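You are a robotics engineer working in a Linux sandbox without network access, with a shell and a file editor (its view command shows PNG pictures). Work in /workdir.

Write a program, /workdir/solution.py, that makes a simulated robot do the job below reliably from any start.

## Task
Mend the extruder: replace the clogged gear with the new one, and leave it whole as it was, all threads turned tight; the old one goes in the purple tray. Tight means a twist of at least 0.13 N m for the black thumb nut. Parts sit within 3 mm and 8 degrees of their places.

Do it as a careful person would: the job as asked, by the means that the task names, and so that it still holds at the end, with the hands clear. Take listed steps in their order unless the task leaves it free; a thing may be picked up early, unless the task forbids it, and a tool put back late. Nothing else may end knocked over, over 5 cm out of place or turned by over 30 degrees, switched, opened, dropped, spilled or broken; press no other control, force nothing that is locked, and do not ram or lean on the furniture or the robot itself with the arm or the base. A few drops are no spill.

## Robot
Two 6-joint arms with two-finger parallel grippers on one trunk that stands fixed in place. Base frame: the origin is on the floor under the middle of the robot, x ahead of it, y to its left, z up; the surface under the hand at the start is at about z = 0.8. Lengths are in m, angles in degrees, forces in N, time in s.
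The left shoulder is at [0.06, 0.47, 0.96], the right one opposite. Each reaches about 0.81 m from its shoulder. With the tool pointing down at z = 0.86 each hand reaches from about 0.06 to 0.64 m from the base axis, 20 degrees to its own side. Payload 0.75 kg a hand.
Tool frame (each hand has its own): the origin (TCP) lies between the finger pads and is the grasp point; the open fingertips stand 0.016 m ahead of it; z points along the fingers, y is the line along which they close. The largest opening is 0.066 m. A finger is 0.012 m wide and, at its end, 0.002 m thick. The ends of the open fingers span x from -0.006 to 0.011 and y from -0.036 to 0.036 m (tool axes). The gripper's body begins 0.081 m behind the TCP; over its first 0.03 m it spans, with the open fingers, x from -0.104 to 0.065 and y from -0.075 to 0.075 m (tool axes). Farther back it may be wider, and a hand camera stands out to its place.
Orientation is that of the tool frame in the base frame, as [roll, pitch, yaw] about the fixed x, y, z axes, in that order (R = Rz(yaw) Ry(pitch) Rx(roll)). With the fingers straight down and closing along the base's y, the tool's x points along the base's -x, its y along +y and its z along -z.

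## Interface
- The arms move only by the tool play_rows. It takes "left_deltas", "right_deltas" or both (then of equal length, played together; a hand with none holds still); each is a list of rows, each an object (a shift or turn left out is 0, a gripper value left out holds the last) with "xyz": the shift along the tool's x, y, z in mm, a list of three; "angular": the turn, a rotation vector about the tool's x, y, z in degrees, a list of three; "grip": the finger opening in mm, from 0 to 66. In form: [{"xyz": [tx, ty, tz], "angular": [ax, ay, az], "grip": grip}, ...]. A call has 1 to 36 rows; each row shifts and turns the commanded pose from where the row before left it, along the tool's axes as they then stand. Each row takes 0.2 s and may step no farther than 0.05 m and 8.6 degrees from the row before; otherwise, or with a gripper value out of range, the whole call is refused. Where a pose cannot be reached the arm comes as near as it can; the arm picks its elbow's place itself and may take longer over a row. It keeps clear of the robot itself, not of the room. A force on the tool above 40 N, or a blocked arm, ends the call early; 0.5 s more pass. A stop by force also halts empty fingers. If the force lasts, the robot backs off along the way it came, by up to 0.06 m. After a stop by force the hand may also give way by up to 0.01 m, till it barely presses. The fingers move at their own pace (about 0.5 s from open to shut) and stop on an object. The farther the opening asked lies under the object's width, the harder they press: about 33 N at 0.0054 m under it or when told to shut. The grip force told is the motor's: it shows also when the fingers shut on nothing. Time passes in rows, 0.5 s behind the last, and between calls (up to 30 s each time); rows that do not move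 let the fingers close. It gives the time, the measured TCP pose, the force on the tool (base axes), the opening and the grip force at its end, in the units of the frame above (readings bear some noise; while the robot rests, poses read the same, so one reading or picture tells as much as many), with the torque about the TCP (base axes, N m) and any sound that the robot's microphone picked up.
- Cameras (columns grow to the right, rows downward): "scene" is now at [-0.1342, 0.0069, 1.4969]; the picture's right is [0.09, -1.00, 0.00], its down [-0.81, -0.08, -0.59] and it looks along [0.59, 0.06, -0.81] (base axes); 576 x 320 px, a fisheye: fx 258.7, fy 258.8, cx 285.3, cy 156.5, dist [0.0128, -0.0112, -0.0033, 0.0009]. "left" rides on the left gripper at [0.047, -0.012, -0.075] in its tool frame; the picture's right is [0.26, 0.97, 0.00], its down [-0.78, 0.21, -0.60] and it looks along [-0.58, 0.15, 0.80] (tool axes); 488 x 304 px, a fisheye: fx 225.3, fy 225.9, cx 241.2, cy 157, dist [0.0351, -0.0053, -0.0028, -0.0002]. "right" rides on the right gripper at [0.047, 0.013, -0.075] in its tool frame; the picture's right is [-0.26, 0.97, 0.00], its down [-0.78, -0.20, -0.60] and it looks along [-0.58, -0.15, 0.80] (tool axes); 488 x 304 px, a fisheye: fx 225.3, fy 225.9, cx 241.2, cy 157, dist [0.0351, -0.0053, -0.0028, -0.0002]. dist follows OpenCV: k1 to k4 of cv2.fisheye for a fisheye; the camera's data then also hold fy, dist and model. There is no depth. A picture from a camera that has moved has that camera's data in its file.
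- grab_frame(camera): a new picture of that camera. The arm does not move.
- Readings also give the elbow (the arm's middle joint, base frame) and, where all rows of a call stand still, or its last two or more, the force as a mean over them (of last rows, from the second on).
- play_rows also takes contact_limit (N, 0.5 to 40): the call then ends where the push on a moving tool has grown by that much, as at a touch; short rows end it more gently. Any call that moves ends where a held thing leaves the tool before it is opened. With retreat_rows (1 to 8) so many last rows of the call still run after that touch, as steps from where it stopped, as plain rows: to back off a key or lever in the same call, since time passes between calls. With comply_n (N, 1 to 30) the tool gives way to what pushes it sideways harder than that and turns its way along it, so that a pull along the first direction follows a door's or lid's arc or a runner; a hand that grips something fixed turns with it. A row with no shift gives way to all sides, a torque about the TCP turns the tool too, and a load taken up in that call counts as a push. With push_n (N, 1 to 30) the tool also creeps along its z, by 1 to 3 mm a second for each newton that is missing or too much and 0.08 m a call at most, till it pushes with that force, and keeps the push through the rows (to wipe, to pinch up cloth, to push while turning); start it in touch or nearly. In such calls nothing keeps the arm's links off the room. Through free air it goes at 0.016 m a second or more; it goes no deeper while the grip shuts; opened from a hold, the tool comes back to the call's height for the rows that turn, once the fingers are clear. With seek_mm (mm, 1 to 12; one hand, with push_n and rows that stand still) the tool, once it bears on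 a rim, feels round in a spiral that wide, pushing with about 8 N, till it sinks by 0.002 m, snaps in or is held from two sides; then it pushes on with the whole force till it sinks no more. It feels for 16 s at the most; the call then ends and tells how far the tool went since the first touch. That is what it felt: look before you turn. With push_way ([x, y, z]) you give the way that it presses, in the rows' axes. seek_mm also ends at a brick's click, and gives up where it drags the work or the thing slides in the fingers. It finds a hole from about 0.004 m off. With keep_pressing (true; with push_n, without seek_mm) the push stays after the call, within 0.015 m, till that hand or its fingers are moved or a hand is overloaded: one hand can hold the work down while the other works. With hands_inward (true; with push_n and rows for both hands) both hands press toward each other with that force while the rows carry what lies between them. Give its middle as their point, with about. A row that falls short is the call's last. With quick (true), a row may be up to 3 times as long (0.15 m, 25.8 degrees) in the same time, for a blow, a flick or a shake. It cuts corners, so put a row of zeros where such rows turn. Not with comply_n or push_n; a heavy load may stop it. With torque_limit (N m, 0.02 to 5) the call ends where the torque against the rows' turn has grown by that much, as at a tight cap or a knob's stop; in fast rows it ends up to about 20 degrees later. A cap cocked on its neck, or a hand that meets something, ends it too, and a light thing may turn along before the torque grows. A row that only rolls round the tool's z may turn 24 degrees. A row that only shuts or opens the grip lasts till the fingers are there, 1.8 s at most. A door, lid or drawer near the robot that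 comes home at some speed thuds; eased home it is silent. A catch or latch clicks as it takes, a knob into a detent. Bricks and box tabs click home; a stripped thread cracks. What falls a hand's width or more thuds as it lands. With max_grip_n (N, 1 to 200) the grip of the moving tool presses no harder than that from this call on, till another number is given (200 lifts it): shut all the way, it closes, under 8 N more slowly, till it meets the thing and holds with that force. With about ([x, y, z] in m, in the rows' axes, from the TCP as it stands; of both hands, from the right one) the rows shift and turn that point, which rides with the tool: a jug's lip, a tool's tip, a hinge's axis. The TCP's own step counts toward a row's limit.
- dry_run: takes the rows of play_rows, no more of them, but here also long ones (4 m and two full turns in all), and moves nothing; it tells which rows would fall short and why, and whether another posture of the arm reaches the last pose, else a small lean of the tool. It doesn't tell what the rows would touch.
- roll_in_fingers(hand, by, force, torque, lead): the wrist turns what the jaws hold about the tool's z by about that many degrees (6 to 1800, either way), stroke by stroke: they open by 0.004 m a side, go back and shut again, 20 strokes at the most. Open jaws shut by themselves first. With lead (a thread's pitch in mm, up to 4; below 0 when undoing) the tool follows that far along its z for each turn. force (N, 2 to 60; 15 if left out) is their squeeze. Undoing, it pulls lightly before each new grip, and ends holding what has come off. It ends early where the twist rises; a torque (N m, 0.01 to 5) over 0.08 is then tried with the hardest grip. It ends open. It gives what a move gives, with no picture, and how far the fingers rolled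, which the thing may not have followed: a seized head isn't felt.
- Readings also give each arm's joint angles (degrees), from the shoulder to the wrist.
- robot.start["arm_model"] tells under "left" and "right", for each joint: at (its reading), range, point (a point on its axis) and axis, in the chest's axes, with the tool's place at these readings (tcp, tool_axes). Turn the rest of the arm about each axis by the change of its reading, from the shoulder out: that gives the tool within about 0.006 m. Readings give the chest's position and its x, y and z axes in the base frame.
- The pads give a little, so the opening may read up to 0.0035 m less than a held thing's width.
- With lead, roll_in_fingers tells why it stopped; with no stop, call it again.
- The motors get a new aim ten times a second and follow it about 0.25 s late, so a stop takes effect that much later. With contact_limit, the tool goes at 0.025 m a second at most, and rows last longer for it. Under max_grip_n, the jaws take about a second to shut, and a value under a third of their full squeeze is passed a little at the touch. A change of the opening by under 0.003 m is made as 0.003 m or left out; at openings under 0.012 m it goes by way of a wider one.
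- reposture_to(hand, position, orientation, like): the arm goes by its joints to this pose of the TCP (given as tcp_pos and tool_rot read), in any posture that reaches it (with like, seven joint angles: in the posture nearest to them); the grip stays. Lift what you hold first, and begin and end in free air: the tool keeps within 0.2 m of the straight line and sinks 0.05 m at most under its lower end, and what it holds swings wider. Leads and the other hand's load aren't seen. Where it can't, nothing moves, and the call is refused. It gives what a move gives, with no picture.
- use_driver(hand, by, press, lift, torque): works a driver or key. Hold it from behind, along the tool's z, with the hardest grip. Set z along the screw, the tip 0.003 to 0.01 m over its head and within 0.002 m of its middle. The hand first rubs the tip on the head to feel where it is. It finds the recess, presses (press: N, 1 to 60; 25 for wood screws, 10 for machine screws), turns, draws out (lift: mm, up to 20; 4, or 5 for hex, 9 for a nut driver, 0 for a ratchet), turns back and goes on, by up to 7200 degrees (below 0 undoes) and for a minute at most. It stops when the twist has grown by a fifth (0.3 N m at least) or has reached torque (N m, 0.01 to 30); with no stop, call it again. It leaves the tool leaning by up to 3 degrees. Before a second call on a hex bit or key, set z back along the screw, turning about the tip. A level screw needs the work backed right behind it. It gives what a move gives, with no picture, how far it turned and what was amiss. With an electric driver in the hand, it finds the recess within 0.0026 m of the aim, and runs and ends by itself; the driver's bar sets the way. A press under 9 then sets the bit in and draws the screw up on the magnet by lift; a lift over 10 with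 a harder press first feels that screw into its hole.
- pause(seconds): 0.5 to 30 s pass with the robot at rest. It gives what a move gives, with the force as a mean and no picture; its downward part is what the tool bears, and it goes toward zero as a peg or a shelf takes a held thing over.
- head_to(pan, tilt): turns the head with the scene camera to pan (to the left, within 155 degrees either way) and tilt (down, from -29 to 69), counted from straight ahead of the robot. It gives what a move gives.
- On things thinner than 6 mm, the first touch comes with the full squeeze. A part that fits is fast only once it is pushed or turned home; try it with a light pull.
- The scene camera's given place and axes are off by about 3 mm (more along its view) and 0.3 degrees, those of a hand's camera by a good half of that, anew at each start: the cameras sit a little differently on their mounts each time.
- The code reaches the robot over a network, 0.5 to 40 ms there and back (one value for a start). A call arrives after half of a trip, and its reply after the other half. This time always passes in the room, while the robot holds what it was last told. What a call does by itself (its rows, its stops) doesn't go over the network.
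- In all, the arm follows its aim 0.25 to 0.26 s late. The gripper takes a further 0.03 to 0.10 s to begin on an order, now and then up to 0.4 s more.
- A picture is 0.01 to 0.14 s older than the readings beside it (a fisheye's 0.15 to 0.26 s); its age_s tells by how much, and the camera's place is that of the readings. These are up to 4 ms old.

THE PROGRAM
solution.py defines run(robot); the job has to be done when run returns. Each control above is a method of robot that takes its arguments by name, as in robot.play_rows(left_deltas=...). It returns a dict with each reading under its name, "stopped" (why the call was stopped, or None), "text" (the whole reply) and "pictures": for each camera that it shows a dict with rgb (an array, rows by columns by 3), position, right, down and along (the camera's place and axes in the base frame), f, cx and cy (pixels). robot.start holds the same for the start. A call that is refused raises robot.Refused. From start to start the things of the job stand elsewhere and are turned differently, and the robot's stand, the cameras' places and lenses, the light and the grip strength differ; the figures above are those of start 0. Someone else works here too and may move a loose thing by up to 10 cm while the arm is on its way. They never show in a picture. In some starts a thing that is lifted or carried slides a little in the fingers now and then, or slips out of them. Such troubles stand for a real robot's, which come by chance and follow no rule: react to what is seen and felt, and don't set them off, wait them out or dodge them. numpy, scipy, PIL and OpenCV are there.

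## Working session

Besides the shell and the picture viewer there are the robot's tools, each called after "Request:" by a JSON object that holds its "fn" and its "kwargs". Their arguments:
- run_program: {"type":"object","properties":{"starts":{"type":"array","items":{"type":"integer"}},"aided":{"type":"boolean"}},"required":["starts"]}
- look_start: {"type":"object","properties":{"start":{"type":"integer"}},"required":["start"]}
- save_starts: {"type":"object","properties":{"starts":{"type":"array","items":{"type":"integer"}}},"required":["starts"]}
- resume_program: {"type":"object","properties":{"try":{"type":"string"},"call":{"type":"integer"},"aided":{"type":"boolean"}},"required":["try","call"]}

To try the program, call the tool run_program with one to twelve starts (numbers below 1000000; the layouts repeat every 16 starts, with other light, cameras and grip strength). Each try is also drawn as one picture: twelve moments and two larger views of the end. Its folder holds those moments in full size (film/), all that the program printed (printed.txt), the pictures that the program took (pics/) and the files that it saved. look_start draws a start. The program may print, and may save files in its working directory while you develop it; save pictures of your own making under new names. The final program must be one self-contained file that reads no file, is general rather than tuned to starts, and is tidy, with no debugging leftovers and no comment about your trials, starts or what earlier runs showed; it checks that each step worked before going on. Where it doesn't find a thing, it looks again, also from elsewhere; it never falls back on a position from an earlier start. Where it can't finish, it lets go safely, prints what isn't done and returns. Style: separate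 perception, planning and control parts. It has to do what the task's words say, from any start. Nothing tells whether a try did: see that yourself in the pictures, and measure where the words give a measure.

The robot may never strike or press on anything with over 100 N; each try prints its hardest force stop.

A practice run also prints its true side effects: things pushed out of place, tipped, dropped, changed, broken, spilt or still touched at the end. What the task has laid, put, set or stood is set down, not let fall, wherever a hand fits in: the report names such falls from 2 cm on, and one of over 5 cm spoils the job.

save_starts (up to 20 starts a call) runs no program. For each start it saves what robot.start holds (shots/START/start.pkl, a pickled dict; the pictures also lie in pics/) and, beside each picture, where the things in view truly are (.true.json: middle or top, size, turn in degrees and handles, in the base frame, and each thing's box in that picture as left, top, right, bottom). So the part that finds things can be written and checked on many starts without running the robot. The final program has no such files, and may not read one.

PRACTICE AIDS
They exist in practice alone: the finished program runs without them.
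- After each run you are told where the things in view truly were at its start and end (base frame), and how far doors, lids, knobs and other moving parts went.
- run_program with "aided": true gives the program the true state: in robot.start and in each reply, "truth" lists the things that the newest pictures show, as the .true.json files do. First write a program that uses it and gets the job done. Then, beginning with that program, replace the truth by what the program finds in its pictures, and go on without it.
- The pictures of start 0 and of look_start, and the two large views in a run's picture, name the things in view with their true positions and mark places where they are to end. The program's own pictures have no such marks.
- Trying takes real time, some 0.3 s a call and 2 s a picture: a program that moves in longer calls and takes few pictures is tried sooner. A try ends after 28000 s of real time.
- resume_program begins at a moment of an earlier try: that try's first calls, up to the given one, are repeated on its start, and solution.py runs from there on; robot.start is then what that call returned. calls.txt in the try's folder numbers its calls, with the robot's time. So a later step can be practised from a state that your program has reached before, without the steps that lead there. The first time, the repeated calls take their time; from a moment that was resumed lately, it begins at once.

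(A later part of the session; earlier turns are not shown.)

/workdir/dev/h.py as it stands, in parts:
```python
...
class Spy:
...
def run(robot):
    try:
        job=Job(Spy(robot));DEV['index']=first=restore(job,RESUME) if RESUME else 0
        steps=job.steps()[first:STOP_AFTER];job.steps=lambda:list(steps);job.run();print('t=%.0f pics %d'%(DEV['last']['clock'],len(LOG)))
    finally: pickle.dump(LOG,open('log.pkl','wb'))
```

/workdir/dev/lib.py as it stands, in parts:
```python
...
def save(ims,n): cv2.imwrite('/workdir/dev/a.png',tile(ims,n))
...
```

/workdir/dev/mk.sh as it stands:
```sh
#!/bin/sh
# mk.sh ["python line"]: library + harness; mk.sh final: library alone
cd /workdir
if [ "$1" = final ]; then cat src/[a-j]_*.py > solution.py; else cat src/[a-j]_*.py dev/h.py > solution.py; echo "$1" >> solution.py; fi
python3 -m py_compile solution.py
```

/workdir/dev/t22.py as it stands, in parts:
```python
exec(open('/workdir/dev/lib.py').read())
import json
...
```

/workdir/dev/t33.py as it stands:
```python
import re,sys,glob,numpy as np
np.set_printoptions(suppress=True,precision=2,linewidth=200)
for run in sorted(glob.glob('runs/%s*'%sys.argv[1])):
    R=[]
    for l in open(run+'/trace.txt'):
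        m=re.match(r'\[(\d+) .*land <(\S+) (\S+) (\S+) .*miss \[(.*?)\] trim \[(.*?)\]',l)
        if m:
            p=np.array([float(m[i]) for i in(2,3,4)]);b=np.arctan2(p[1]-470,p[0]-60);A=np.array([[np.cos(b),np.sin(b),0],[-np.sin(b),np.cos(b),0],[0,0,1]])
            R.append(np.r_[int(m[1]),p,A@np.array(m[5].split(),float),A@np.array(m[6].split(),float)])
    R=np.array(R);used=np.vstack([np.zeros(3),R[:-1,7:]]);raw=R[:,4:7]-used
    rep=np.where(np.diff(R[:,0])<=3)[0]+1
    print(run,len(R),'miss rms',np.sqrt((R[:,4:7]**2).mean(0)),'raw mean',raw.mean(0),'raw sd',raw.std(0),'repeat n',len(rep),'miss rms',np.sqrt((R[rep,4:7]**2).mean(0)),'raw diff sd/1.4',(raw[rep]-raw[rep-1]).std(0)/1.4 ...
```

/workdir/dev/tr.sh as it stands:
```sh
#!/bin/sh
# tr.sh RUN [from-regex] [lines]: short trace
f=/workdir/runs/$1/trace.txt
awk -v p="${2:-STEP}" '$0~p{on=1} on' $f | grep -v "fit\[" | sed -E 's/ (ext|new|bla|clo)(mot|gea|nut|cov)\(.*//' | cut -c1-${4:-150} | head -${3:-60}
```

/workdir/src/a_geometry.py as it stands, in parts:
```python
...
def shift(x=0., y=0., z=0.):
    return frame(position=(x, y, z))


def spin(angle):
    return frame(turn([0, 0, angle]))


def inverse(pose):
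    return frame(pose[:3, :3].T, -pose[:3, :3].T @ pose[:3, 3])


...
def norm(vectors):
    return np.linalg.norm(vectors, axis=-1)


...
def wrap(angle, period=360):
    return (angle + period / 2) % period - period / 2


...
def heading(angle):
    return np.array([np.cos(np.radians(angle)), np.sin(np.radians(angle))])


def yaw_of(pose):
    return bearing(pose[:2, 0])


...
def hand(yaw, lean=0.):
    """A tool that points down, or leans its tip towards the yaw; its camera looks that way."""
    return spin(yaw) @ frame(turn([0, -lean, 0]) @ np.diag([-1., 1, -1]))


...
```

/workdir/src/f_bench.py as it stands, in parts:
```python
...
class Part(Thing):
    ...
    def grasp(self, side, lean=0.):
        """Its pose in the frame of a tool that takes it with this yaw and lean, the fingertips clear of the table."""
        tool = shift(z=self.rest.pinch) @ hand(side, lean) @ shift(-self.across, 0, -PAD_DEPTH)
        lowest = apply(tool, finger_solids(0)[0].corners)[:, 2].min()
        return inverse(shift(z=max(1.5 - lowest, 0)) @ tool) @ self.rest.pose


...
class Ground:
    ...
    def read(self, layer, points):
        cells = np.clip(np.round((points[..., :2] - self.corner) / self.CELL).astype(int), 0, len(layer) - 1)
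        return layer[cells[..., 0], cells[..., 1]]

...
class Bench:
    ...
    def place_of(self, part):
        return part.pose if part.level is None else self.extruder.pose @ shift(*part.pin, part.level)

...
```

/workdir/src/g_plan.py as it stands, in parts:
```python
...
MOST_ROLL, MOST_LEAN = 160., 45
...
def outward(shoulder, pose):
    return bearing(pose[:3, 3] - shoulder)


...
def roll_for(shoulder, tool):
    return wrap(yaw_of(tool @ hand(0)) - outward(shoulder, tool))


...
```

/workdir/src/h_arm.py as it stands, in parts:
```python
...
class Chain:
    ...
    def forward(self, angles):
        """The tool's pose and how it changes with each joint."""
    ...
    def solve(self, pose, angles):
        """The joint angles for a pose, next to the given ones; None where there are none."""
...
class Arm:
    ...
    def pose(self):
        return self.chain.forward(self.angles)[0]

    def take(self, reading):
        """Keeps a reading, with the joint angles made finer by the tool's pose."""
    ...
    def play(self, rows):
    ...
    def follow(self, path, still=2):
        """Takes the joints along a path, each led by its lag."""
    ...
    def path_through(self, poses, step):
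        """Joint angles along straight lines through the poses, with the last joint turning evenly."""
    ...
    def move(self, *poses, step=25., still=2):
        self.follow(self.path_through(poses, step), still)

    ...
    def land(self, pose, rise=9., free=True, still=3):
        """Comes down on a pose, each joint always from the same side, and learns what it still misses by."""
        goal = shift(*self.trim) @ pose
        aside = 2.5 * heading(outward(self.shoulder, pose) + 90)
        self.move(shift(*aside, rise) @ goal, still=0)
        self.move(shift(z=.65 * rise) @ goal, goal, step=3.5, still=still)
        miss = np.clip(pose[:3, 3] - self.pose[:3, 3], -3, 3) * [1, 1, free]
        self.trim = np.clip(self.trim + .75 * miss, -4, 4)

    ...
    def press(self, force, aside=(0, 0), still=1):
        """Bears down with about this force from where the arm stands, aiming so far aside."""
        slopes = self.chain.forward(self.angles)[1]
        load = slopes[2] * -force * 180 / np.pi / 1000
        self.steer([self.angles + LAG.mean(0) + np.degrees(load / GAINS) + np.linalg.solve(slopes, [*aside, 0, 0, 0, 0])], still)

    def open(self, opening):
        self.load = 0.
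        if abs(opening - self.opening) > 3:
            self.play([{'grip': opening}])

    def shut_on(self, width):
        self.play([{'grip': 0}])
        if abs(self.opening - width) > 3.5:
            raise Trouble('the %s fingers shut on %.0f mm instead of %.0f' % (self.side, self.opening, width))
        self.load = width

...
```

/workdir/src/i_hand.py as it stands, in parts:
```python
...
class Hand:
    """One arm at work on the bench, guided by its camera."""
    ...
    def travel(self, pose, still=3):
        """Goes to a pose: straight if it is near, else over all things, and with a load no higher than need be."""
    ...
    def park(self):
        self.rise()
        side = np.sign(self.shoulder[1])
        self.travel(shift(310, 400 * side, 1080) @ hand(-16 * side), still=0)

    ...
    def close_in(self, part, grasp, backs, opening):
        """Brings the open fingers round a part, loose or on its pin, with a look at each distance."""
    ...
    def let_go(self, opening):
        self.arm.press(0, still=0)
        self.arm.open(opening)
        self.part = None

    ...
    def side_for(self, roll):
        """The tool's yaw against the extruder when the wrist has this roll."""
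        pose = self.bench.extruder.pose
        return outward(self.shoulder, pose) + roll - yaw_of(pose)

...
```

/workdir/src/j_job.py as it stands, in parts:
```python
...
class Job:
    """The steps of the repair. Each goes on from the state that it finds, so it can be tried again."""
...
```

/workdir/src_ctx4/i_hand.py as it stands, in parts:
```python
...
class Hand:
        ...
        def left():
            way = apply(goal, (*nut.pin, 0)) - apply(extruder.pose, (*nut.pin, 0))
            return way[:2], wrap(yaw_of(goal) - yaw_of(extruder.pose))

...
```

```bash
cd /workdir; cat >> dev/t33.py <<'E'
    if len(sys.argv)>2 and run.endswith(sys.argv[2]):
        for i in range(len(R)):
            if i in rep or i+1 in rep: print('  ' if i in rep else '* ',R[i,:4].round(0),'used',used[i].round(1),'raw',raw[i].round(1))
E
python3 dev/t33.py 029 start9 | tail -36
```

```text
runs/029_start11 63 miss rms [0.64 0.79 0.64] raw mean [-0.01  0.44  0.79] raw sd [0.58 0.84 0.96] repeat n 11 miss rms [0.43 0.7  0.69] raw diff sd/1.4 [0.61 0.43 0.52]
runs/029_start3 72 miss rms [0.96 1.03 1.37] raw mean [-0.3   0.37  2.55] raw sd [0.94 1.05 1.59] repeat n 18 miss rms [0.97 1.37 1.57] raw diff sd/1.4 [0.8  1.   1.11]
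runs/029_start7 66 miss rms [0.62 0.9  1.36] raw mean [0.07 0.23 1.87] raw sd [0.66 0.92 2.3 ] repeat n 13 miss rms [0.58 0.71 1.24] raw diff sd/1.4 [0.53 0.45 0.77]
runs/029_start9 74 miss rms [0.95 1.31 1.75] raw mean [ 0.13 -0.82  1.54] raw sd [0.85 1.06 2.03] repeat n 20 miss rms [1.   1.72 2.52] raw diff sd/1.4 [0.78 1.47 1.78]
*  [118. 451. 124. 899.] used [-1.8  0.  -0.3] raw [-0.3  0.4 -1.3]
   [121. 451. 124. 899.] used [-0.2 -0.3  0.9] raw [ 1.5 -0.6  0.8]
   [124. 451. 124. 899.] used [-1.3  0.4 -0.4] raw [1.  0.5 0.1]
*  [307. 428. 140. 895.] used [-0.5  0.2 -0.5] raw [ 0.2 -1.9  0.6]
   [310. 427. 140. 895.] used [-0.2  1.6 -0.6] raw [ 0.7 -0.5  1.6]
   [313. 427. 140. 895.] used [-0.6  0.7 -1.3] raw [ 0.5 -3.1 -1.7]
   [316. 427. 140. 894.] used [-0.5  2.5  0.9] raw [0.8 0.7 0.5]
   [319. 427. 140. 886.] used [-0.8  0.1 -0.2] raw [ 0.6 -2.4  4.9]
*  [346. 426. 141. 903.] used [ 0.7  2.1 -1.1] raw [-1.7  0.6  1.4]
   [349. 426. 142. 902.] used [ 0.6  0.2 -1.3] raw [-0.3 -2.  -0.6]
   [352. 426. 141. 902.] used [0.4 1.5 0.1] raw [-0.1  0.2  0.2]
   [355. 426. 142. 901.] used [ 0.2  0.3 -0.1] raw [ 0.6  0.5 -1.2]
   [358. 426. 142. 891.] used [-0.4 -0.3  0.9] raw [ 1.2 -1.8  6.5]
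*  [378. 381. 239. 821.] used [-0.4  1.1  0.9] raw [-0.2 -0.1  2.3]
   [381. 381. 239. 821.] used [ 0.1  0.3 -1.4] raw [-0.  -2.7  3.1]
   [384. 381. 239. 821.] used [ 0.1  2.1 -2.6] raw [ 0.7 -1.   2.1]
*  [391. 447. 145. 902.] used [-0.4  1.3 -2.3] raw [0.1 0.1 0.5]
   [394. 447. 145. 903.] used [-0.3  0.2 -1. ] raw [-2.9  0.5 -2. ]
   [397. 447. 145. 902.] used [ 2.  -0.2  1.3] raw [-0.4 -2.3  2.2]
   [400. 447. 145. 903.] used [ 0.9  1.6 -1. ] raw [-0.2  0.7  1.1]
   [403. 447. 144. 897.] used [ 0.3 -0.1 -1.1] raw [-0.1 -1.5  1.7]
*  [506. 409. 155. 904.] used [-0.1  1.7 -2.6] raw [ 0.3 -0.5  3.1]
   [509. 410. 155. 904.] used [-0.6  0.7 -3. ] raw [ 0.4 -1.2  3.9]
   [512. 409. 154. 898.] used [-0.4  1.1 -3.7] raw [-1.  -0.5  5.3]
*  [659. 443. 172. 894.] used [-0.9  0.5 -2.8] raw [-0.3 -3.2  2.7]
   [662. 444. 172. 894.] used [-0.   2.6 -2.7] raw [-0.7 -2.6  4. ]
*  [709. 398. 158. 894.] used [ 0.   2.5 -3.6] raw [ 1.2 -2.   3.5]
   [712. 398. 158. 894.] used [-0.9  2.2 -3.6] raw [ 0.3 -2.2  3.9]
```

```bash
cd /workdir; cat > dev/e20.py <<'E'
def run(robot):
    job=Job(Spy(robot));job.helper.park();w=job.worker;arm=w.arm
    def planned(arm,pose,rise,aside,nret,step,pause,still=3,lag1=1.):
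        side=aside*heading(outward(arm.shoulder,pose)+90)
        top=shift(*side,rise)@pose
        path=arm.path_through([top],25)
        path+=[path[-1]]*pause
        for k in range(1,nret+1):
            s=k/nret;path.append(arm.chain.solve(shift(*side*(1-s),rise*(1-.35*s))@pose,path[-1]))
        n=int(.65*rise/step)+1
        for k in range(1,n+1): path.append(arm.chain.solve(shift(z=.65*rise*(1-k/n))@pose,path[-1]))
        arm.follow(path,still)
    def cur(arm,goal):
        aside=2.5*heading(outward(arm.shoulder,goal)+90)
        arm.move(shift(*aside,9)@goal,still=0);arm.move(shift(z=.65*9)@goal,goal,step=3.5,still=3)
    V=dict(cur=cur,B=lambda a,g:planned(a,g,9,2.5,2,3.5,2),C=lambda a,g:planned(a,g,9,4,5,2,3),D=lambda a,g:planned(a,g,9,3,6,1.2,4),E=lambda a,g:planned(a,g,9,5,3,2,3))
    rng=np.random.default_rng(1)
    for spot in ((427,140,1000-60),(330,240,930)):
        base=shift(*spot)@hand(10);w.travel(base)
        b=outward(arm.shoulder,base);A=spin(-b)[:3,:3]
        for name,f in V.items():
            R=[];U=[];t0=DEV['last']['clock']
            for i in range(10):
                u=rng.normal(0,1.2,3);g=shift(*u)@base;f(arm,g);R.append(A@(arm.pose-g)[:3,3]);U.append(A@u)
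            R=np.array(R);U=np.array(U);dU=np.diff(U,axis=0)
            print(spot[0],name,'mean',R.mean(0),'sd %.2f %.2f %.2f'%tuple(R.std(0)),'slope',np.array([np.polyfit(dU[:,k],R[1:,k],1)[0] for k in range(3)]),'t %.1f'%((DEV['last']['clock']-t0)/10))
E
sh dev/mk.sh "$(cat dev/e20.py)"
```

```text
(no output)
```

Request:
{"fn": "run_program", "kwargs": {"starts": [3,9]}}

```text
start 3: the program ran to its end; ended at 338 s after 124 calls; force stops 0; side effects: none; picture: runs/030_start3/film.png
truly, at the start (base frame, m): extruder motor middle [0.296, 0.091, 0.839], turned -114.0 degrees; new gear middle [0.351, -0.025, 0.81], turned 134.0 degrees; extruder cover middle [0.304, 0.087, 0.869], turned -114.0 degrees; black thumb nut middle [0.296, 0.107, 0.88], turned -114.0 degrees; black thumb nut middle [0.312, 0.067, 0.88], turned -114.0 degrees; worn tray top [0.37, -0.15, 0.804], turned -87.0 degrees; purple tray middle [0.37, -0.15, 0.811], turned -87.0 degrees; sanding block middle [0.54, 0.0, 0.815], turned -75.0 degrees; grey printed cover middle [0.525, 0.16, 0.815], turned -90.0 degrees; kitchen scale tare button middle [0.564, -0.235, 0.819], slid to -0.0 (shut 0.0, open 0.002); green misprint middle [0.58, 0.245, 0.817], turned -90.0 degrees; purple misprint middle [0.56, 0.3, 0.818], turned -90.0 degrees; kitchen scale middle [0.65, -0.18, 0.809], turned -90.0 degrees; hex key middle [0.62, 0.14, 0.802], turned -85.0 degrees
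truly, at the end (base frame, m): extruder motor middle [0.296, 0.091, 0.839], turned -114.0 degrees; new gear middle [0.351, -0.025, 0.81], turned 134.0 degrees; extruder cover middle [0.304, 0.087, 0.869], turned -114.0 degrees; black thumb nut middle [0.296, 0.107, 0.88], turned -114.0 degrees; black thumb nut middle [0.312, 0.067, 0.88], turned -114.0 degrees; clogged gear middle [0.304, 0.087, 0.854], turned -114.0 degrees; worn tray top [0.37, -0.15, 0.804], turned -87.0 degrees; grey printed cover middle [0.525, 0.16, 0.815], turned -90.0 degrees; purple misprint middle [0.56, 0.3, 0.818], turned -90.0 degrees; green misprint middle [0.58, 0.245, 0.817], turned -90.0 degrees; hex key middle [0.62, 0.14, 0.802], turned -85.0 degrees; sanding block middle [0.54, 0.0, 0.815], turned -75.0 degrees; purple tray middle [0.37, -0.15, 0.811], turned -87.0 degrees; orange printed mount middle [0.69, 0.13, 0.81], turned -90.0 degrees; blue pla filament spool middle [0.605, -0.44, 0.831], turned -70.0 degrees; blue printed mount middle [0.71, 0.22, 0.81], turned -90.0 degrees
truly, parts that move: kitchen scale tare button slides from 0 (shut) to 2 (open) mm: -0 at the start, -0 to -0 on the way, -0 at the end
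427 cur mean [ 1.3 -0.3  0.3] sd 0.96 0.82 1.12 slope [-0.1  0.2  0.5] t 2.7
427 B mean [1.9 0.4 0.8] sd 0.59 0.79 0.85 slope [ 0.1  0.1 -0. ] t 2.6
427 C mean [ 2.1 -0.   1.9] sd 0.54 0.83 1.03 slope [0.  0.2 0. ] t 3.6
427 D mean [3.  0.6 2.6] sd 0.49 0.60 0.57 slope [-0.1  0.   0.1] t 4.4
427 E mean [3.3 1.  3.3] sd 0.47 0.67 0.60 slope [0.  0.2 0.2] t 3.2
330 cur mean [4.2 0.2 4.6] sd 0.52 0.64 0.74 slope [0.1 0.1 0.1] t 2.9
330 B mean [3.9 0.6 4.4] sd 0.53 0.56 0.99 slope [ 0.1  0.  -0.1] t 2.6
330 C mean [4.5 0.5 5.6] sd 0.62 0.54 0.72 slope [0.1 0.4 0.1] t 3.6
330 D mean [4.4 1.  6.9] sd 0.30 0.39 0.58 slope [-0.1  0.1 -0.2] t 4.4
330 E mean [4.2 0.9 7.9] sd 0.46 0.51 0.75 slope [ 0.   0.3 -0.1] t 3.2

start 9: the program ran to its end; ended at 334 s after 124 calls; force stops 0; side effects: none; picture: runs/030_start9/film.png
truly, at the start (base frame, m): extruder motor middle [0.417, 0.089, 0.839], turned -85.0 degrees; new gear middle [0.355, 0.153, 0.81], turned 153.0 degrees; extruder cover middle [0.426, 0.09, 0.869], turned -85.0 degrees; black thumb nut middle [0.409, 0.104, 0.88], turned -85.0 degrees; black thumb nut middle [0.443, 0.076, 0.88], turned -85.0 degrees; worn tray top [0.47, -0.05, 0.804], turned -87.0 degrees; grey printed cover middle [0.625, 0.26, 0.815], turned -90.0 degrees; purple tray middle [0.47, -0.05, 0.811], turned -87.0 degrees; sanding block middle [0.64, 0.1, 0.815], turned -75.0 degrees; green misprint middle [0.68, 0.345, 0.817], turned -90.0 degrees; purple misprint middle [0.66, 0.4, 0.818], turned -90.0 degrees; hex key middle [0.72, 0.24, 0.802], turned -85.0 degrees
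truly, at the end (base frame, m): extruder motor middle [0.417, 0.089, 0.839], turned -85.0 degrees; new gear middle [0.355, 0.153, 0.81], turned 153.0 degrees; extruder cover middle [0.426, 0.09, 0.869], turned -85.0 degrees; black thumb nut middle [0.409, 0.104, 0.88], turned -85.0 degrees; black thumb nut middle [0.443, 0.076, 0.88], turned -85.0 degrees; worn tray top [0.47, -0.05, 0.804], turned -87.0 degrees; grey printed cover middle [0.625, 0.26, 0.815], turned -90.0 degrees; purple tray middle [0.47, -0.05, 0.811], turned -87.0 degrees; sanding block middle [0.64, 0.1, 0.815], turned -75.0 degrees; green misprint middle [0.68, 0.345, 0.817], turned -90.0 degrees; purple misprint middle [0.66, 0.4, 0.818], turned -90.0 degrees; hex key middle [0.72, 0.24, 0.802], turned -85.0 degrees
427 cur mean [ 0.7 -0.4  0.2] sd 0.62 0.58 0.81 slope [ 0.3  0.  -0.2] t 2.6
427 B mean [ 1.3 -0.1  0.7] sd 0.41 0.46 0.98 slope [-0.  -0.   0.1] t 2.5
427 C mean [ 2.3 -0.2  2.2] sd 0.65 0.76 1.27 slope [-0.  -0.1 -0.2] t 3.5
427 D mean [2.7 0.2 1.9] sd 0.25 0.84 1.09 slope [-0.1  0.4 -0. ] t 4.3
427 E mean [ 3.3 -0.4  2.9] sd 0.42 0.80 0.81 slope [ 0.1 -0.3 -0.1] t 3.1
330 cur mean [ 3.2 -0.3  4.4] sd 0.66 0.54 0.61 slope [ 0.   0.1 -0. ] t 2.8
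330 B mean [ 3.6 -0.2  4.5] sd 0.57 1.24 0.43 slope [ 0.   0.5 -0. ] t 2.5
330 C mean [ 3.8 -0.1  5.8] sd 0.61 0.85 1.22 slope [ 0.5  0.6 -0.1] t 3.5
330 D mean [4.4 0.  6.3] sd 0.50 0.88 0.22 slope [ 0.1  0.1 -0.1] t 4.3
330 E mean [4.5 0.2 7.2] sd 0.66 0.83 0.58 slope [-0.1 -0.4  0. ] t 3.1
```

```bash
cd /workdir; sed -i 's/self.trim = np.clip(self.trim + .75 \* miss, -4, 4)/self.trim = np.clip(self.trim + .6 * miss, -6, 6)/; s/miss = np.clip(pose\[:3, 3\] - self.pose\[:3, 3\], -3, 3)/miss = np.clip(pose[:3, 3] - self.pose[:3, 3], -4, 4)/' src/h_arm.py
cat > dev/e21.py <<'E'
def xt(s,nut):
    arm=s.arm;b=s.bench
    def yaw():
        s.arm.robot.grab_frame(camera='left');T=DEV['now'];p=b.place_of(nut)[:2,3]
        t=min(T['black thumb nut'],key=lambda t:norm(np.array(t['centre'][:2])*1000-p));return wrap(t['yaw']-T['extruder motor'][0]['yaw'])
    def meas():
        v=[];j=[]
        for _ in range(8): arm.play([{}]);v.append(arm.twist)
        lag=yaw_of(inverse(arm.aim)@arm.chain.forward(arm.readings)[0])
        return '%.3f/%.3f/%.2f'%(np.mean(v),np.std(v),lag)
    roll=np.clip(roll_for(s.shoulder,b.extruder.pose@hand(90))+40,80-MOST_ROLL,MOST_ROLL-5)
    s.close_in(nut,shift(.8)@nut.grasp(s.side_for(roll-80)),(28,),nut.opening)
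    arm.roll(6);print(nut.name,'ccw base',meas(),'yaw %.0f'%yaw(),'grip',end=' ');arm.shut_on(nut.width);arm.press(5);print(DEV['last']['left_finger_force'])
    out=[]
    for i in range(12): arm.roll(6);out.append('%.0f:%s'%(yaw(),meas()))
    print(' '.join(out));s.let_go(nut.opening)
    s.close_in(nut,shift(.8)@nut.grasp(s.side_for(roll)),(),nut.opening)
    arm.roll(-6);print('cw base',meas());arm.shut_on(nut.width);arm.press(5);out=[]
    if nut is b.nuts[0]:
        for i in range(17): arm.roll(-7);out.append('%.0f:%s'%(yaw(),meas()))
        print(' '.join(out));s.let_go(nut.opening)
        s.close_in(nut,shift(.8)@nut.grasp(s.side_for(roll)),(),nut.opening);arm.shut_on(nut.width);arm.press(5);out=[]
        for i in range(6): arm.roll(-7);out.append('%.0f:%s'%(yaw(),meas()))
        print('again',' '.join(out));s.let_go(nut.opening)
    else:
        for lim in (.05,.08,.11,.13,.16,.19,.22):
            r=arm.robot.play_rows(left_deltas=[{'angular':[0,0,2]}]*36,torque_limit=lim);arm.take(r);arm.aim=arm.chain.forward(arm.readings)[0]
            print('limit',lim,r['stopped'] and r['stopped'][:110],'yaw %.0f'%yaw(),'Tz',arm.twist)
            s.let_go(nut.opening);s.close_in(nut,shift(.8)@nut.grasp(s.side_for(roll)),(),nut.opening);arm.shut_on(nut.width);arm.press(5)
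        s.let_go(nut.opening)
Hand.tighten=xt
_steps=Job.steps
Job.steps=lambda s:[x for i,x in enumerate(_steps(s)) if i in(0,1,10)]
E
sh dev/mk.sh "$(cat dev/e21.py)"
```

```text
(no output)
```

Request:
{"fn": "run_program", "kwargs": {"starts": [7,11], "aided": true}}

```text
start 7: the program ran to its end; ended at 632 s after 710 calls; force stops 0; side effects: none; picture: runs/031_start7/film.png
truly, at the start (base frame, m): extruder motor middle [0.354, 0.109, 0.839], turned -31.0 degrees; new gear middle [0.233, -0.148, 0.81], turned -144.0 degrees; extruder cover middle [0.358, 0.116, 0.869], turned -31.0 degrees; black thumb nut middle [0.337, 0.111, 0.88], turned -31.0 degrees; black thumb nut middle [0.38, 0.122, 0.88], turned -31.0 degrees; worn tray top [0.343, -0.149, 0.804], turned 158.0 degrees; purple tray middle [0.343, -0.149, 0.811], turned 158.0 degrees; sanding block middle [0.54, -0.1, 0.815], turned -75.0 degrees; grey printed cover middle [0.525, 0.06, 0.815], turned -90.0 degrees; hex key middle [0.62, 0.04, 0.802], turned -85.0 degrees; purple misprint middle [0.56, 0.2, 0.818], turned -90.0 degrees; green misprint middle [0.58, 0.145, 0.817], turned -90.0 degrees; scrap mill crank middle [0.68, 0.363, 0.935], turned to 0.0 degrees (shut 0.0, open 360.0); orange printed mount middle [0.69, 0.03, 0.81], turned -90.0 degrees; steel parts dish middle [0.72, -0.08, 0.821], turned -90.0 degrees; kitchen scale middle [0.65, -0.28, 0.809], turned -90.0 degrees
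truly, at the end (base frame, m): extruder motor middle [0.353, 0.126, 0.839], turned -31.0 degrees; new gear middle [0.233, -0.148, 0.81], turned -144.0 degrees; extruder cover middle [0.357, 0.134, 0.869], turned -31.0 degrees; black thumb nut middle [0.336, 0.128, 0.88], turned -54.0 degrees; black thumb nut middle [0.379, 0.139, 0.88], turned -76.0 degrees; clogged gear middle [0.357, 0.134, 0.854], turned -31.0 degrees; worn tray top [0.343, -0.149, 0.804], turned 158.0 degrees; kitchen scale tare button middle [0.564, -0.335, 0.819], slid to -0.0 (shut 0.0, open 0.002); purple tray middle [0.343, -0.149, 0.811], turned 158.0 degrees; scrap mill crank middle [0.68, 0.363, 0.935], turned to 0.0 degrees (shut 0.0, open 360.0); blue pla filament spool middle [0.605, -0.54, 0.831], turned -70.0 degrees; purple misprint middle [0.56, 0.2, 0.818], turned -90.0 degrees; scrap mill drawer middle [0.669, 0.39, 0.841], slid to 0.0 (shut 0.0, open 0.085)
truly, parts that move: scrap mill crank turns from 0 (shut) to 360 (open) degrees: 0 at the start, 0 to 0 on the way, 0 at the end; scrap mill drawer slides from 0 (shut) to 85 (open) mm: 0 at the start, 0 to 0 on the way, 0 at the end; kitchen scale tare button slides from 0 (shut) to 2 (open) mm: -0 at the start, -0 to -0 on the way, -0 at the end; brass insert of the orange mount slides from 0 (shut) to 10 (open) mm: 0 at the start, 0 to 0 on the way, 0 at the end; brass insert of the blue mount slides from 0 (shut) to 10 (open) mm: 0 at the start, 0 to 0 on the way, 0 at the end
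first nut ccw base -0.058/0.019/0.15 yaw 0 grip 33.7
6:-0.060/0.028/0.28 12:-0.050/0.023/0.25 18:-0.051/0.025/0.55 23:-0.065/0.023/0.57 30:-0.050/0.024/0.57 36:-0.026/0.017/0.37 42:-0.048/0.015/0.49 48:-0.024/0.023/0.56 54:-0.078/0.020/0.47 60:-0.038/0.019/0.45 66:-0.041/0.020/0.46 72:-0.069/0.018/0.46
cw base 0.039/0.018/-0.53
66:0.048/0.011/-0.33 59:0.030/0.025/-0.27 52:0.020/0.013/-0.26 46:0.033/0.021/-0.34 39:0.045/0.036/-0.32 31:0.023/0.032/-0.21 25:0.016/0.021/-0.21 18:0.021/0.028/-0.10 11:0.015/0.013/-0.21 5:0.025/0.034/-0.18 -2:0.009/0.015/-0.29 -9:0.044/0.014/-0.21 -15:0.091/0.012/-0.41 -20:0.090/0.013/-0.39 -25:0.099/0.017/-0.30 -31:0.153/0.023/-0.40 -36:0.126/0.026/-0.38
again -37:0.155/0.035/-0.48 -42:0.204/0.028/-0.79 -43:0.177/0.015/-0.40 -44:0.189/0.031/-0.36 -45:0.174/0.044/-0.25 -45:0.154/0.024/-0.45
second nut ccw base -0.045/0.017/-0.06 yaw 0 grip 33.0
6:-0.020/0.012/0.10 11:-0.033/0.013/0.29 17:-0.053/0.016/0.29 23:-0.040/0.022/0.06 29:-0.060/0.010/0.17 35:-0.054/0.012/0.16 41:-0.051/0.019/0.53 47:-0.025/0.010/0.26 53:-0.039/0.018/0.25 59:-0.046/0.012/0.17 65:-0.050/0.019/0.44 71:-0.056/0.025/0.34
cw base 0.053/0.010/-0.71
limit 0.05 None yaw 1 Tz 0.1
limit 0.08 stopped in row 9 (left hand): the torque grew by the amount asked; the commanded pose is now the measured one yaw -14 Tz -0.09
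limit 0.11 stopped in row 3 (left hand): the torque grew by the amount asked; the commanded pose is now the measured one yaw -13 Tz -0.2
limit 0.13 stopped in row 3 (left hand): the torque grew by the amount asked; the commanded pose is now the measured one yaw -14 Tz -0.21
limit 0.16 stopped in row 7 (left hand): the torque grew by the amount asked; the commanded pose is now the measured one yaw -16 Tz -0.21
limit 0.19 stopped in row 8 (left hand): the torque grew by the amount asked; the commanded pose is now the measured one yaw -19 Tz -0.23
limit 0.22 stopped in row 4 (left hand): the torque grew by the amount asked; the commanded pose is now the measured one yaw -23 Tz -0.11
t=632 pics 43

start 11: the program ran to its end; ended at 623 s after 710 calls; force stops 0; side effects: none; picture: runs/031_start11/film.png
truly, at the start (base frame, m): extruder motor middle [0.363, 0.266, 0.839], turned -19.0 degrees; new gear middle [0.24, 0.204, 0.81], turned -13.0 degrees; extruder cover middle [0.366, 0.274, 0.869], turned -19.0 degrees; black thumb nut middle [0.346, 0.264, 0.88], turned -19.0 degrees; black thumb nut middle [0.385, 0.284, 0.88], turned -19.0 degrees; clogged gear middle [0.366, 0.274, 0.854], turned -19.0 degrees; worn tray top [0.37, -0.1, 0.804], turned -87.0 degrees; purple tray middle [0.37, -0.1, 0.811], turned -87.0 degrees; sanding block middle [0.54, 0.05, 0.815], turned -75.0 degrees; grey printed cover middle [0.525, 0.21, 0.815], turned -90.0 degrees; hex key middle [0.62, 0.19, 0.802], turned -85.0 degrees; kitchen scale middle [0.65, -0.13, 0.809], turned -90.0 degrees; purple misprint middle [0.56, 0.35, 0.818], turned -90.0 degrees
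truly, at the end (base frame, m): extruder motor middle [0.326, 0.221, 0.839], turned -17.0 degrees; new gear middle [0.24, 0.204, 0.81], turned -13.0 degrees; extruder cover middle [0.328, 0.23, 0.869], turned -17.0 degrees; black thumb nut middle [0.309, 0.22, 0.88], turned -41.0 degrees; black thumb nut middle [0.348, 0.24, 0.88], turned -60.0 degrees; clogged gear middle [0.328, 0.23, 0.854], turned -17.0 degrees; worn tray top [0.37, -0.1, 0.804], turned -87.0 degrees; purple misprint middle [0.56, 0.35, 0.818], turned -90.0 degrees; blue pla filament spool middle [0.605, -0.39, 0.831], turned -70.0 degrees; grey printed cover middle [0.525, 0.21, 0.815], turned -90.0 degrees; purple tray middle [0.37, -0.1, 0.811], turned -87.0 degrees; green misprint middle [0.58, 0.295, 0.817], turned -90.0 degrees; scrap mill crank middle [0.68, 0.513, 0.935], turned to 0.0 degrees (shut 0.0, open 360.0); orange petg filament spool middle [0.605, -0.615, 0.831], turned -120.0 degrees
truly, parts that move: scrap mill crank turns from 0 (shut) to 360 (open) degrees: 0 at the start, 0 to 0 on the way, 0 at the end; kitchen scale tare button slides from 0 (shut) to 2 (open) mm: -0 at the start, -0 to -0 on the way, -0 at the end; brass insert of the orange mount slides from 0 (shut) to 10 (open) mm: 0 at the start, 0 to 0 on the way, 0 at the end; scrap mill drawer slides from 0 (shut) to 85 (open) mm: 0 at the start, 0 to 0 on the way, 0 at the end; brass insert of the blue mount slides from 0 (shut) to 10 (open) mm: 0 at the start, 0 to 0 on the way, 0 at the end
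first nut ccw base -0.044/0.021/-0.08 yaw 0 grip 33.1
5:-0.095/0.009/0.67 11:-0.098/0.016/0.63 17:-0.086/0.015/0.67 23:-0.070/0.017/0.50 30:-0.036/0.023/0.18 35:-0.079/0.017/0.60 41:-0.086/0.016/0.72 47:-0.079/0.015/0.54 53:-0.086/0.023/0.55 60:-0.054/0.015/0.15 66:-0.079/0.021/0.27 72:-0.082/0.010/0.35
cw base 0.054/0.021/-0.83
65:0.050/0.017/-0.43 58:0.059/0.021/-0.33 52:0.054/0.015/-0.45 45:0.061/0.018/-0.66 38:0.068/0.021/-0.57 31:0.061/0.015/-0.31 24:0.051/0.018/-0.38 17:0.064/0.019/-0.19 10:0.084/0.010/-0.54 3:0.069/0.018/-0.51 -4:0.065/0.019/-0.42 -11:0.085/0.022/-0.45 -16:0.054/0.021/-0.46 -19:0.099/0.026/-0.52 -24:0.119/0.021/-0.67 -29:0.129/0.026/-0.73 -34:0.164/0.017/-0.49
again -36:0.176/0.027/-0.84 -41:0.166/0.028/-0.66 -42:0.165/0.023/-0.62 -42:0.179/0.012/-0.85 -42:0.130/0.024/-0.73 -43:0.171/0.023/-0.99
second nut ccw base -0.044/0.016/-0.09 yaw 0 grip 32.8
5:-0.075/0.011/0.50 11:-0.050/0.017/0.22 17:-0.059/0.017/0.32 23:-0.065/0.022/0.44 29:-0.070/0.010/0.35 35:-0.077/0.015/0.45 41:-0.075/0.018/0.50 47:-0.066/0.015/0.29 54:-0.039/0.023/0.21 59:-0.073/0.013/0.50 66:-0.074/0.016/0.30 72:-0.075/0.025/0.31
cw base 0.066/0.023/-0.87
limit 0.05 stopped in row 35 (left hand): the torque grew by the amount asked; the commanded pose is now the measured one yaw 6 Tz -0.06
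limit 0.08 stopped in row 5 (left hand): the torque grew by the amount asked; the commanded pose is now the measured one yaw -1 Tz -0.07
limit 0.11 stopped in row 4 (left hand): the torque grew by the amount asked; the commanded pose is now the measured one yaw -8 Tz -0.19
limit 0.13 stopped in row 3 (left hand): the torque grew by the amount asked; the commanded pose is now the measured one yaw -11 Tz -0.05
limit 0.16 stopped in row 4 (left hand): the torque grew by the amount asked; the commanded pose is now the measured one yaw -15 Tz -0.19
limit 0.19 stopped in row 10 (left hand): the torque grew by the amount asked; the commanded pose is now the measured one yaw -21 Tz -0.24
limit 0.22 stopped in row 4 (left hand): the torque grew by the amount asked; the commanded pose is now the measured one yaw -25 Tz -0.23
t=623 pics 42
```

```bash
cd /workdir; cat > dev/e21.py <<'E'
def xt(s,nut):
    arm=s.arm;b=s.bench
    def yaw():
        s.arm.robot.grab_frame(camera='left');T=DEV['now'];p=b.place_of(nut)[:2,3]
        t=min(T['black thumb nut'],key=lambda t:norm(np.array(t['centre'][:2])*1000-p));return wrap(t['yaw']-T['extruder motor'][0]['yaw'])
    def slow(a,n=5):
        arm.aim=arm.aim@spin(-a);arm.play([{'angular':[0,0,-a/n]}]*n);v=[arm.twist]
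        for _ in range(3): arm.play([{}]);v.append(arm.twist)
        return ','.join('%d'%round(100*x) for x in v)
    roll=np.clip(roll_for(s.shoulder,b.extruder.pose@hand(90))+40,80-MOST_ROLL,MOST_ROLL-5)
    off=shift(.8) if nut is b.nuts[0] else shift(2.6,0,-1.5)
    for k,(r0,a,n) in enumerate(((roll,-5,12),(roll,-5,5),(roll-70,5,13))):
        s.close_in(nut,off@nut.grasp(s.side_for(r0)),(28,)*(k==0),nut.opening)
        print(nut.name,'base',slow(a),slow(a),'yaw %.0f'%yaw());arm.shut_on(nut.width);arm.press(5);out=[]
        for i in range(n): v=slow(a);out.append('%.0f:%s'%(yaw(),v))
        print(' '.join(out));s.let_go(nut.opening)
Hand.tighten=xt
_steps=Job.steps
Job.steps=lambda s:[x for i,x in enumerate(_steps(s)) if i in(0,1,10)]
E
sh dev/mk.sh "$(cat dev/e21.py)"
```

```text
(no output)
```

Request:
{"fn": "run_program", "kwargs": {"starts": [11,23], "aided": true}}

```text
start 11: the program ran to its end; ended at 477 s after 502 calls; force stops 0; side effects: none; picture: runs/032_start11/film.png
truly, at the start (base frame, m): extruder motor middle [0.363, 0.266, 0.839], turned -19.0 degrees; new gear middle [0.24, 0.204, 0.81], turned -13.0 degrees; extruder cover middle [0.366, 0.274, 0.869], turned -19.0 degrees; black thumb nut middle [0.346, 0.264, 0.88], turned -19.0 degrees; black thumb nut middle [0.385, 0.284, 0.88], turned -19.0 degrees; clogged gear middle [0.366, 0.274, 0.854], turned -19.0 degrees; worn tray top [0.37, -0.1, 0.804], turned -87.0 degrees; purple tray middle [0.37, -0.1, 0.811], turned -87.0 degrees; sanding block middle [0.54, 0.05, 0.815], turned -75.0 degrees; grey printed cover middle [0.525, 0.21, 0.815], turned -90.0 degrees; hex key middle [0.62, 0.19, 0.802], turned -85.0 degrees; kitchen scale middle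 [0.65, -0.13, 0.809], turned -90.0 degrees; purple misprint middle [0.56, 0.35, 0.818], turned -90.0 degrees
truly, at the end (base frame, m): extruder motor middle [0.325, 0.222, 0.839], turned -17.0 degrees; new gear middle [0.24, 0.204, 0.81], turned -13.0 degrees; extruder cover middle [0.327, 0.231, 0.869], turned -17.0 degrees; black thumb nut middle [0.308, 0.221, 0.88], turned 7.0 degrees; black thumb nut middle [0.347, 0.241, 0.88], turned 3.0 degrees; clogged gear middle [0.327, 0.231, 0.854], turned -16.0 degrees; worn tray top [0.37, -0.1, 0.804], turned -87.0 degrees; purple misprint middle [0.56, 0.35, 0.818], turned -90.0 degrees; blue pla filament spool middle [0.605, -0.39, 0.831], turned -70.0 degrees; grey printed cover middle [0.525, 0.21, 0.815], turned -90.0 degrees; green misprint middle [0.58, 0.295, 0.817], turned -90.0 degrees; purple tray middle [0.37, -0.1, 0.811], turned -87.0 degrees; scrap mill crank middle [0.68, 0.513, 0.935], turned to 0.0 degrees (shut 0.0, open 360.0); orange petg filament spool middle [0.605, -0.615, 0.831], turned -120.0 degrees
truly, parts that move: scrap mill crank turns from 0 (shut) to 360 (open) degrees: 0 at the start, 0 to 0 on the way, 0 at the end; kitchen scale tare button slides from 0 (shut) to 2 (open) mm: -0 at the start, -0 to -0 on the way, -0 at the end; brass insert of the orange mount slides from 0 (shut) to 10 (open) mm: 0 at the start, 0 to 0 on the way, 0 at the end; scrap mill drawer slides from 0 (shut) to 85 (open) mm: 0 at the start, 0 to 0 on the way, 0 at the end; brass insert of the blue mount slides from 0 (shut) to 10 (open) mm: 0 at the start, 0 to 0 on the way, 0 at the end
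first nut base 4,4,6,8 1,6,4,6 yaw 0
-4:15,8,6,7 -9:17,10,10,12 -14:21,9,11,8 -19:23,12,11,12 -24:29,19,14,13 -24:30,15,14,13 -26:20,13,14,7 -27:21,17,7,14 -28:35,21,15,14 -31:35,23,15,13 -35:34,25,22,19 -38:44,26,20,16
first nut base 3,7,3,9 7,5,4,8 yaw -39
-39:38,28,22,20 -40:31,19,16,16 -41:33,20,18,13 -42:22,17,15,14 -42:22,17,16,18
first nut base -8,-7,-7,-9 -5,-2,0,-3 yaw -42
-39:-33,-20,-14,-13 -35:-33,-21,-17,-14 -30:-32,-18,-18,-13 -25:-27,-13,-9,-12 -20:-24,-15,-12,-9 -15:-20,-8,-9,-8 -10:-19,-9,-9,-9 -5:-18,-10,-5,-9 1:-6,-8,-4,-6 5:-9,-8,-8,-12 11:-5,-1,-6,-4 15:-8,-8,-10,-7 20:-9,-10,-11,-12
second nut base 2,1,7,5 9,9,11,9 yaw 0
-5:22,17,10,10 -8:22,9,10,17 -13:22,14,14,11 -18:21,10,11,13 -23:32,16,12,12 -26:31,18,21,18 -27:25,19,16,15 -27:20,12,7,7 -28:29,19,15,17 -31:29,26,20,18 -34:36,19,17,18 -37:29,25,18,20
second nut base 7,7,9,3 8,8,7,7 yaw -37
-38:34,22,18,15 -39:39,22,21,21 -40:31,25,20,16 -40:23,13,10,10 -40:23,18,18,17
second nut base -2,-3,-3,-3 -2,-2,-2,-5 yaw -40
-37:-31,-17,-14,-16 -32:-27,-18,-15,-12 -27:-31,-16,-13,-10 -22:-24,-14,-12,-8 -17:-20,-12,-14,-9 -12:-19,-10,-8,-11 -7:-18,-9,-9,-11 -2:-12,-8,-10,-2 3:-16,-6,-6,-9 8:-14,-8,-4,-7 14:-13,-7,-8,-3 19:-10,-11,-11,-7 24:-9,-6,-6,-7
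t=477 pics 37

start 23: the program ran to its end; ended at 483 s after 506 calls; force stops 0; side effects: none; picture: runs/032_start23/film.png
truly, at the start (base frame, m): extruder motor middle [0.354, 0.109, 0.839], turned -31.0 degrees; new gear middle [0.233, -0.148, 0.81], turned -144.0 degrees; extruder cover middle [0.358, 0.117, 0.869], turned -31.0 degrees; black thumb nut middle [0.337, 0.111, 0.88], turned -31.0 degrees; black thumb nut middle [0.38, 0.122, 0.88], turned -31.0 degrees; worn tray top [0.343, -0.149, 0.804], turned 158.0 degrees; purple tray middle [0.343, -0.149, 0.811], turned 158.0 degrees; sanding block middle [0.54, -0.1, 0.815], turned -75.0 degrees; grey printed cover middle [0.525, 0.06, 0.815], turned -90.0 degrees; hex key middle [0.62, 0.04, 0.802], turned -85.0 degrees; purple misprint middle [0.56, 0.2, 0.818], turned -90.0 degrees; kitchen scale tare button middle [0.564, -0.335, 0.819], slid to -0.0 (shut 0.0, open 0.002); green misprint middle [0.58, 0.145, 0.817], turned -90.0 degrees; kitchen scale middle [0.65, -0.28, 0.809], turned -90.0 degrees; orange printed mount middle [0.69, 0.03, 0.81], turned -90.0 degrees; steel parts dish middle [0.72, -0.08, 0.821], turned -90.0 degrees
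truly, at the end (base frame, m): extruder motor middle [0.347, 0.13, 0.839], turned -25.0 degrees; new gear middle [0.233, -0.148, 0.81], turned -144.0 degrees; extruder cover middle [0.351, 0.138, 0.869], turned -25.0 degrees; black thumb nut middle [0.33, 0.13, 0.88], turned -75.0 degrees; black thumb nut middle [0.371, 0.145, 0.88], turned -28.0 degrees; clogged gear middle [0.351, 0.138, 0.854], turned -26.0 degrees; worn tray top [0.343, -0.149, 0.804], turned 158.0 degrees; kitchen scale tare button middle [0.564, -0.335, 0.819], slid to -0.0 (shut 0.0, open 0.002); purple tray middle [0.343, -0.149, 0.811], turned 158.0 degrees; scrap mill crank middle [0.68, 0.363, 0.935], turned to 0.0 degrees (shut 0.0, open 360.0); blue pla filament spool middle [0.605, -0.54, 0.831], turned -70.0 degrees; purple misprint middle [0.56, 0.2, 0.818], turned -90.0 degrees; scrap mill drawer middle [0.669, 0.39, 0.841], slid to 0.0 (shut 0.0, open 0.085)
truly, parts that move: kitchen scale tare button slides from 0 (shut) to 2 (open) mm: -0 at the start, -0 to -0 on the way, -0 at the end; scrap mill crank turns from 0 (shut) to 360 (open) degrees: 0 at the start, 0 to 0 on the way, 0 at the end; scrap mill drawer slides from 0 (shut) to 85 (open) mm: 0 at the start, 0 to 0 on the way, 0 at the end; brass insert of the orange mount slides from 0 (shut) to 10 (open) mm: 0 at the start, 0 to 0 on the way, 0 at the end; brass insert of the blue mount slides from 0 (shut) to 10 (open) mm: 0 at the start, 0 to 0 on the way, 0 at the end
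first nut base 7,8,7,5 3,5,4,-2 yaw 0
-4:9,7,7,6 -9:14,10,11,8 -14:21,10,10,12 -19:22,12,10,9 -23:25,16,11,10 -25:25,15,12,10 -26:20,14,17,11 -27:23,13,10,9 -28:31,20,15,11 -32:31,23,14,15 -36:32,24,19,13 -39:37,19,17,13
first nut base 3,3,6,3 8,8,4,6 yaw -40
-41:38,22,18,16 -41:34,12,12,11 -42:34,20,14,14 -43:25,23,15,19 -43:20,16,12,11
first nut base -3,-6,-2,-1 0,-1,-2,-5 yaw -43
-42:-34,-24,-14,-12 -41:-30,-20,-13,-14 -40:-29,-15,-9,-11 -39:-23,-13,-10,-14 -38:-19,-15,-10,-9 -37:-28,-15,-6,-11 -33:-31,-19,-14,-12 -28:-34,-17,-7,-5 -23:-19,-9,-11,-14 -18:-19,-10,-6,-6 -13:-18,-8,-10,-10 -8:-11,-8,-9,-7 -3:-8,-10,-6,-9
second nut base 3,4,7,2 19,15,7,7 yaw 1
-4:13,6,7,6 -10:16,6,7,8 -14:10,10,4,7 -19:11,7,4,10 -24:16,8,6,4 -29:16,11,8,10 -34:11,8,9,5 -39:12,10,9,9 -44:13,11,9,11 -48:13,10,7,3 -52:12,10,11,10 -58:15,6,10,9
second nut base 4,8,3,1 6,5,5,6 yaw -57
-58:18,8,8,11 -58:26,14,11,9 -63:10,1,5,4 -64:35,6,11,10 -69:16,9,10,12
second nut base -2,-6,0,0 -2,-1,-3,-1 yaw -68
-67:-41,-23,-19,-20 -65:-40,-22,-12,-13 -64:-33,-20,-13,-11 -64:-17,-13,-12,-10 -63:-33,-18,-15,-9 -63:-34,-20,-18,-13 -62:-34,-20,-14,-12 -61:-27,-17,-15,-7 -60:-44,-29,-23,-16 -56:-45,-26,-25,-30 -51:-42,-26,-23,-16 -50:-16,-11,-8,-10 -49:-7,-11,-6,-6
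t=483 pics 38
```

```bash
cd /workdir; grep -c '!!' runs/032_start23/trace.txt; dev/tr.sh 032_start23 "shut_on 6" 70 150 | cut -c1-140; ls runs/032_start23 runs/032_start23/pics | head -30 | tr '\n' ' '; sed -n '330,345p' runs/032_start23/calls.txt | cut -c1-200
```

```text
0
[88 128]    shut_on 6  6.7
[89 129]  > close_in first nut <1.5 -0.0 20.3 y-50.0 t0.0,0.0> (28) 35
[92 135]   #28 close_in <372.5 146.8 920.1 y104.8 t0.4,-0.2> j6 151 op 34.6 F [-0.4  1.7 -0.1]
[94 138]    land <374.1 142.7 894.1 y-76.1 t0.3,-0.0>  miss [ 0.5 -0.5 -0.3] trim [-1.4 -0.  -0.7]
[95 138]   #29 close_in <374.6 142.2 893.8 y103.9 t-0.6,0.4> j6 150 op 34.6 F [ 0.5 -0.7  0.9]
[105 147]   shut_on 18.50  18.9
[168 195]  > close_in first nut <1.5 -0.0 20.3 y-49.4 t0.0,0.0> () 35
[170 200]    land <374.0 142.4 894.5 y-75.5 t0.4,0.1>  miss [-0.7 -0.5  0.2] trim [-1.   0.3 -0.8]
[171 200]   #30 close_in <373.3 141.9 894.7 y104.8 t-0.7,0.1> j6 151 op 34.6 F [ 1.4 -0.1  1.8]
[181 209]   shut_on 18.50  18.6
[209 230]  > close_in first nut <1.5 -0.0 20.3 y-119.3 t0.0,0.0> () 35
[211 234]    land <374.3 142.2 894.7 y-145.6 t0.5,0.1>  miss [-0.2  0.1  0.1] trim [-0.9  0.2 -0.8]
[212 234]   #31 close_in <374.1 142.3 894.8 y34.4 t-0.8,0.2> j6 81 op 34.6 F [ 0.4 -0.1  0. ]
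[222 243]   shut_on 18.50  18.6
[290 294]  > close_in second nut <3.3 -0.0 18.8 y-50.0 t0.0,0.0> (28) 35
[293 297]   #32 close_in <330.5 130.2 921.5 y103.8 t0.0,0.3> j6 155 op 35.2 F [ 0.9 -0.5  1.2]
[295 300]    land <330.6 130.0 892.3 y-74.7 t-0.2,0.1>  miss [ 0.6 -0.4  0.3] trim [-1.2  0.4 -1. ]
[296 300]   #33 close_in <331.2 129.6 892.5 y105.6 t0.0,-0.1> j6 157 op 35.2 F [0.4 0.  1.8]
[306 309]   shut_on 18.50  18.9
[369 357]  > close_in second nut <3.3 -0.0 18.8 y-51.1 t0.0,0.0> () 35
[371 362]    land <330.8 130.1 892.3 y-75.9 t-0.2,0.2>  miss [ 0.6  1.  -0.1] trim [-1.6 -0.2 -1. ]
[372 362]   #34 close_in <331.4 131.1 892.2 y104.2 t-0.1,0.2> j6 155 op 34.9 F [0.1 0.2 1.6]
[374 365]    land <329.2 131.5 892.6 y-76.7 t-0.2,0.2>  miss [-0.5 -0.7 -0.8] trim [-1.3  0.2 -0.5]
[375 365]   #35 close_in <328.6 130.8 891.8 y103.4 t0.1,0.2> j6 155 op 34.9 F [-0.1 -0.5  1.1]
[385 373]   shut_on 18.50  18.9
[413 395]  > close_in second nut <3.3 0.0 18.8 y-120.3 t0.0,0.0> () 35
[415 399]    land <332.6 130.3 892.2 y-145.9 t-0.0,0.1>  miss [0.6 0.7 0.4] trim [-1.6 -0.2 -0.7]
[416 399]   #36 close_in <333.2 130.9 892.6 y33.9 t-0.2,0.1> j6 85 op 35.5 F [-0.2 -0.7  1.7]
[418 401]    land <332.2 129.9 892.3 y-145.9 t-0.0,-0.2>  miss [-0.3  0.2 -0.5] trim [-1.4 -0.3 -0.4]
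[419 401]   #37 close_in <331.9 130.1 891.8 y34.4 t-0.2,0.3> j6 86 op 35.5 F [0.8 0.4 1. ]
[429 410]   shut_on 18.50  18.2
[498 463]  > leave_lever
[503 477]  === done; next ck3 at call 503
runs/032_start23: calls.txt ck1.pkl ck2.pkl ck3.pkl film film.png log.pkl pics printed.txt scene7.pkl solution.py trace.txt  runs/032_start23/pics: 000_left.json 000_left.png 000_right.json 000_right.png 000_scene.json 000_scene.png 008_scene.json 008_scene.png 009_left.json 009_left.png 011_right.json 011_right.png 013_left.json 013_left.png 016_left.json 330 328.0 s play_rows
331 328.7 s play_rows
332 328.8 s grab_frame
333 330.3 s play_rows
334 331.1 s play_rows
335 331.8 s play_rows
336 332.5 s play_rows
337 332.6 s grab_frame
338 334.1 s play_rows
339 334.8 s play_rows
340 335.6 s play_rows
341 336.3 s play_rows
342 336.4 s grab_frame
343 337.9 s play_rows
344 338.6 s play_rows
345 339.4 s play_rows
```

```bash
cd /workdir; ls runs/032_start23/pics/*left.png | tail -34 | tr '\n' ' ' | sed 's#runs/032_start23/pics/##g'; python3 - <<'E'
exec(open('/workdir/dev/lib.py').read())
fs=sorted(glob.glob('/workdir/runs/032_start23/pics/*left.png'))[-36:]
ims=[]
for f in [fs[i] for i in (1,4,9,13,18,22,27,33)]:
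    im=cv2.imread(f);im=(255*(im/255)**.6).astype(np.uint8)[30:200,150:330];im=cv2.resize(im,None,fx=1.7,fy=1.7,interpolation=cv2.INTER_CUBIC);cv2.putText(im,f[-12:-9],(3,14),0,.5,(0,255,255));ims.append(im)
save(ims,4)
E
```

```text
357_left.png 362_left.png 368_left.png 373_left.png 378_left.png 383_left.png 388_left.png 394_left.png 399_left.png 404_left.png 409_left.png 413_left.png 422_left.png 429_left.png 434_left.png 440_left.png 445_left.png 450_left.png 455_left.png 458_left.png 468_left.png 475_left.png 480_left.png 485_left.png 491_left.png 496_left.png 501_left.png 506_left.png 511_left.png 516_left.png 522_left.png 527_left.png 532_left.png 537_left.png 
```

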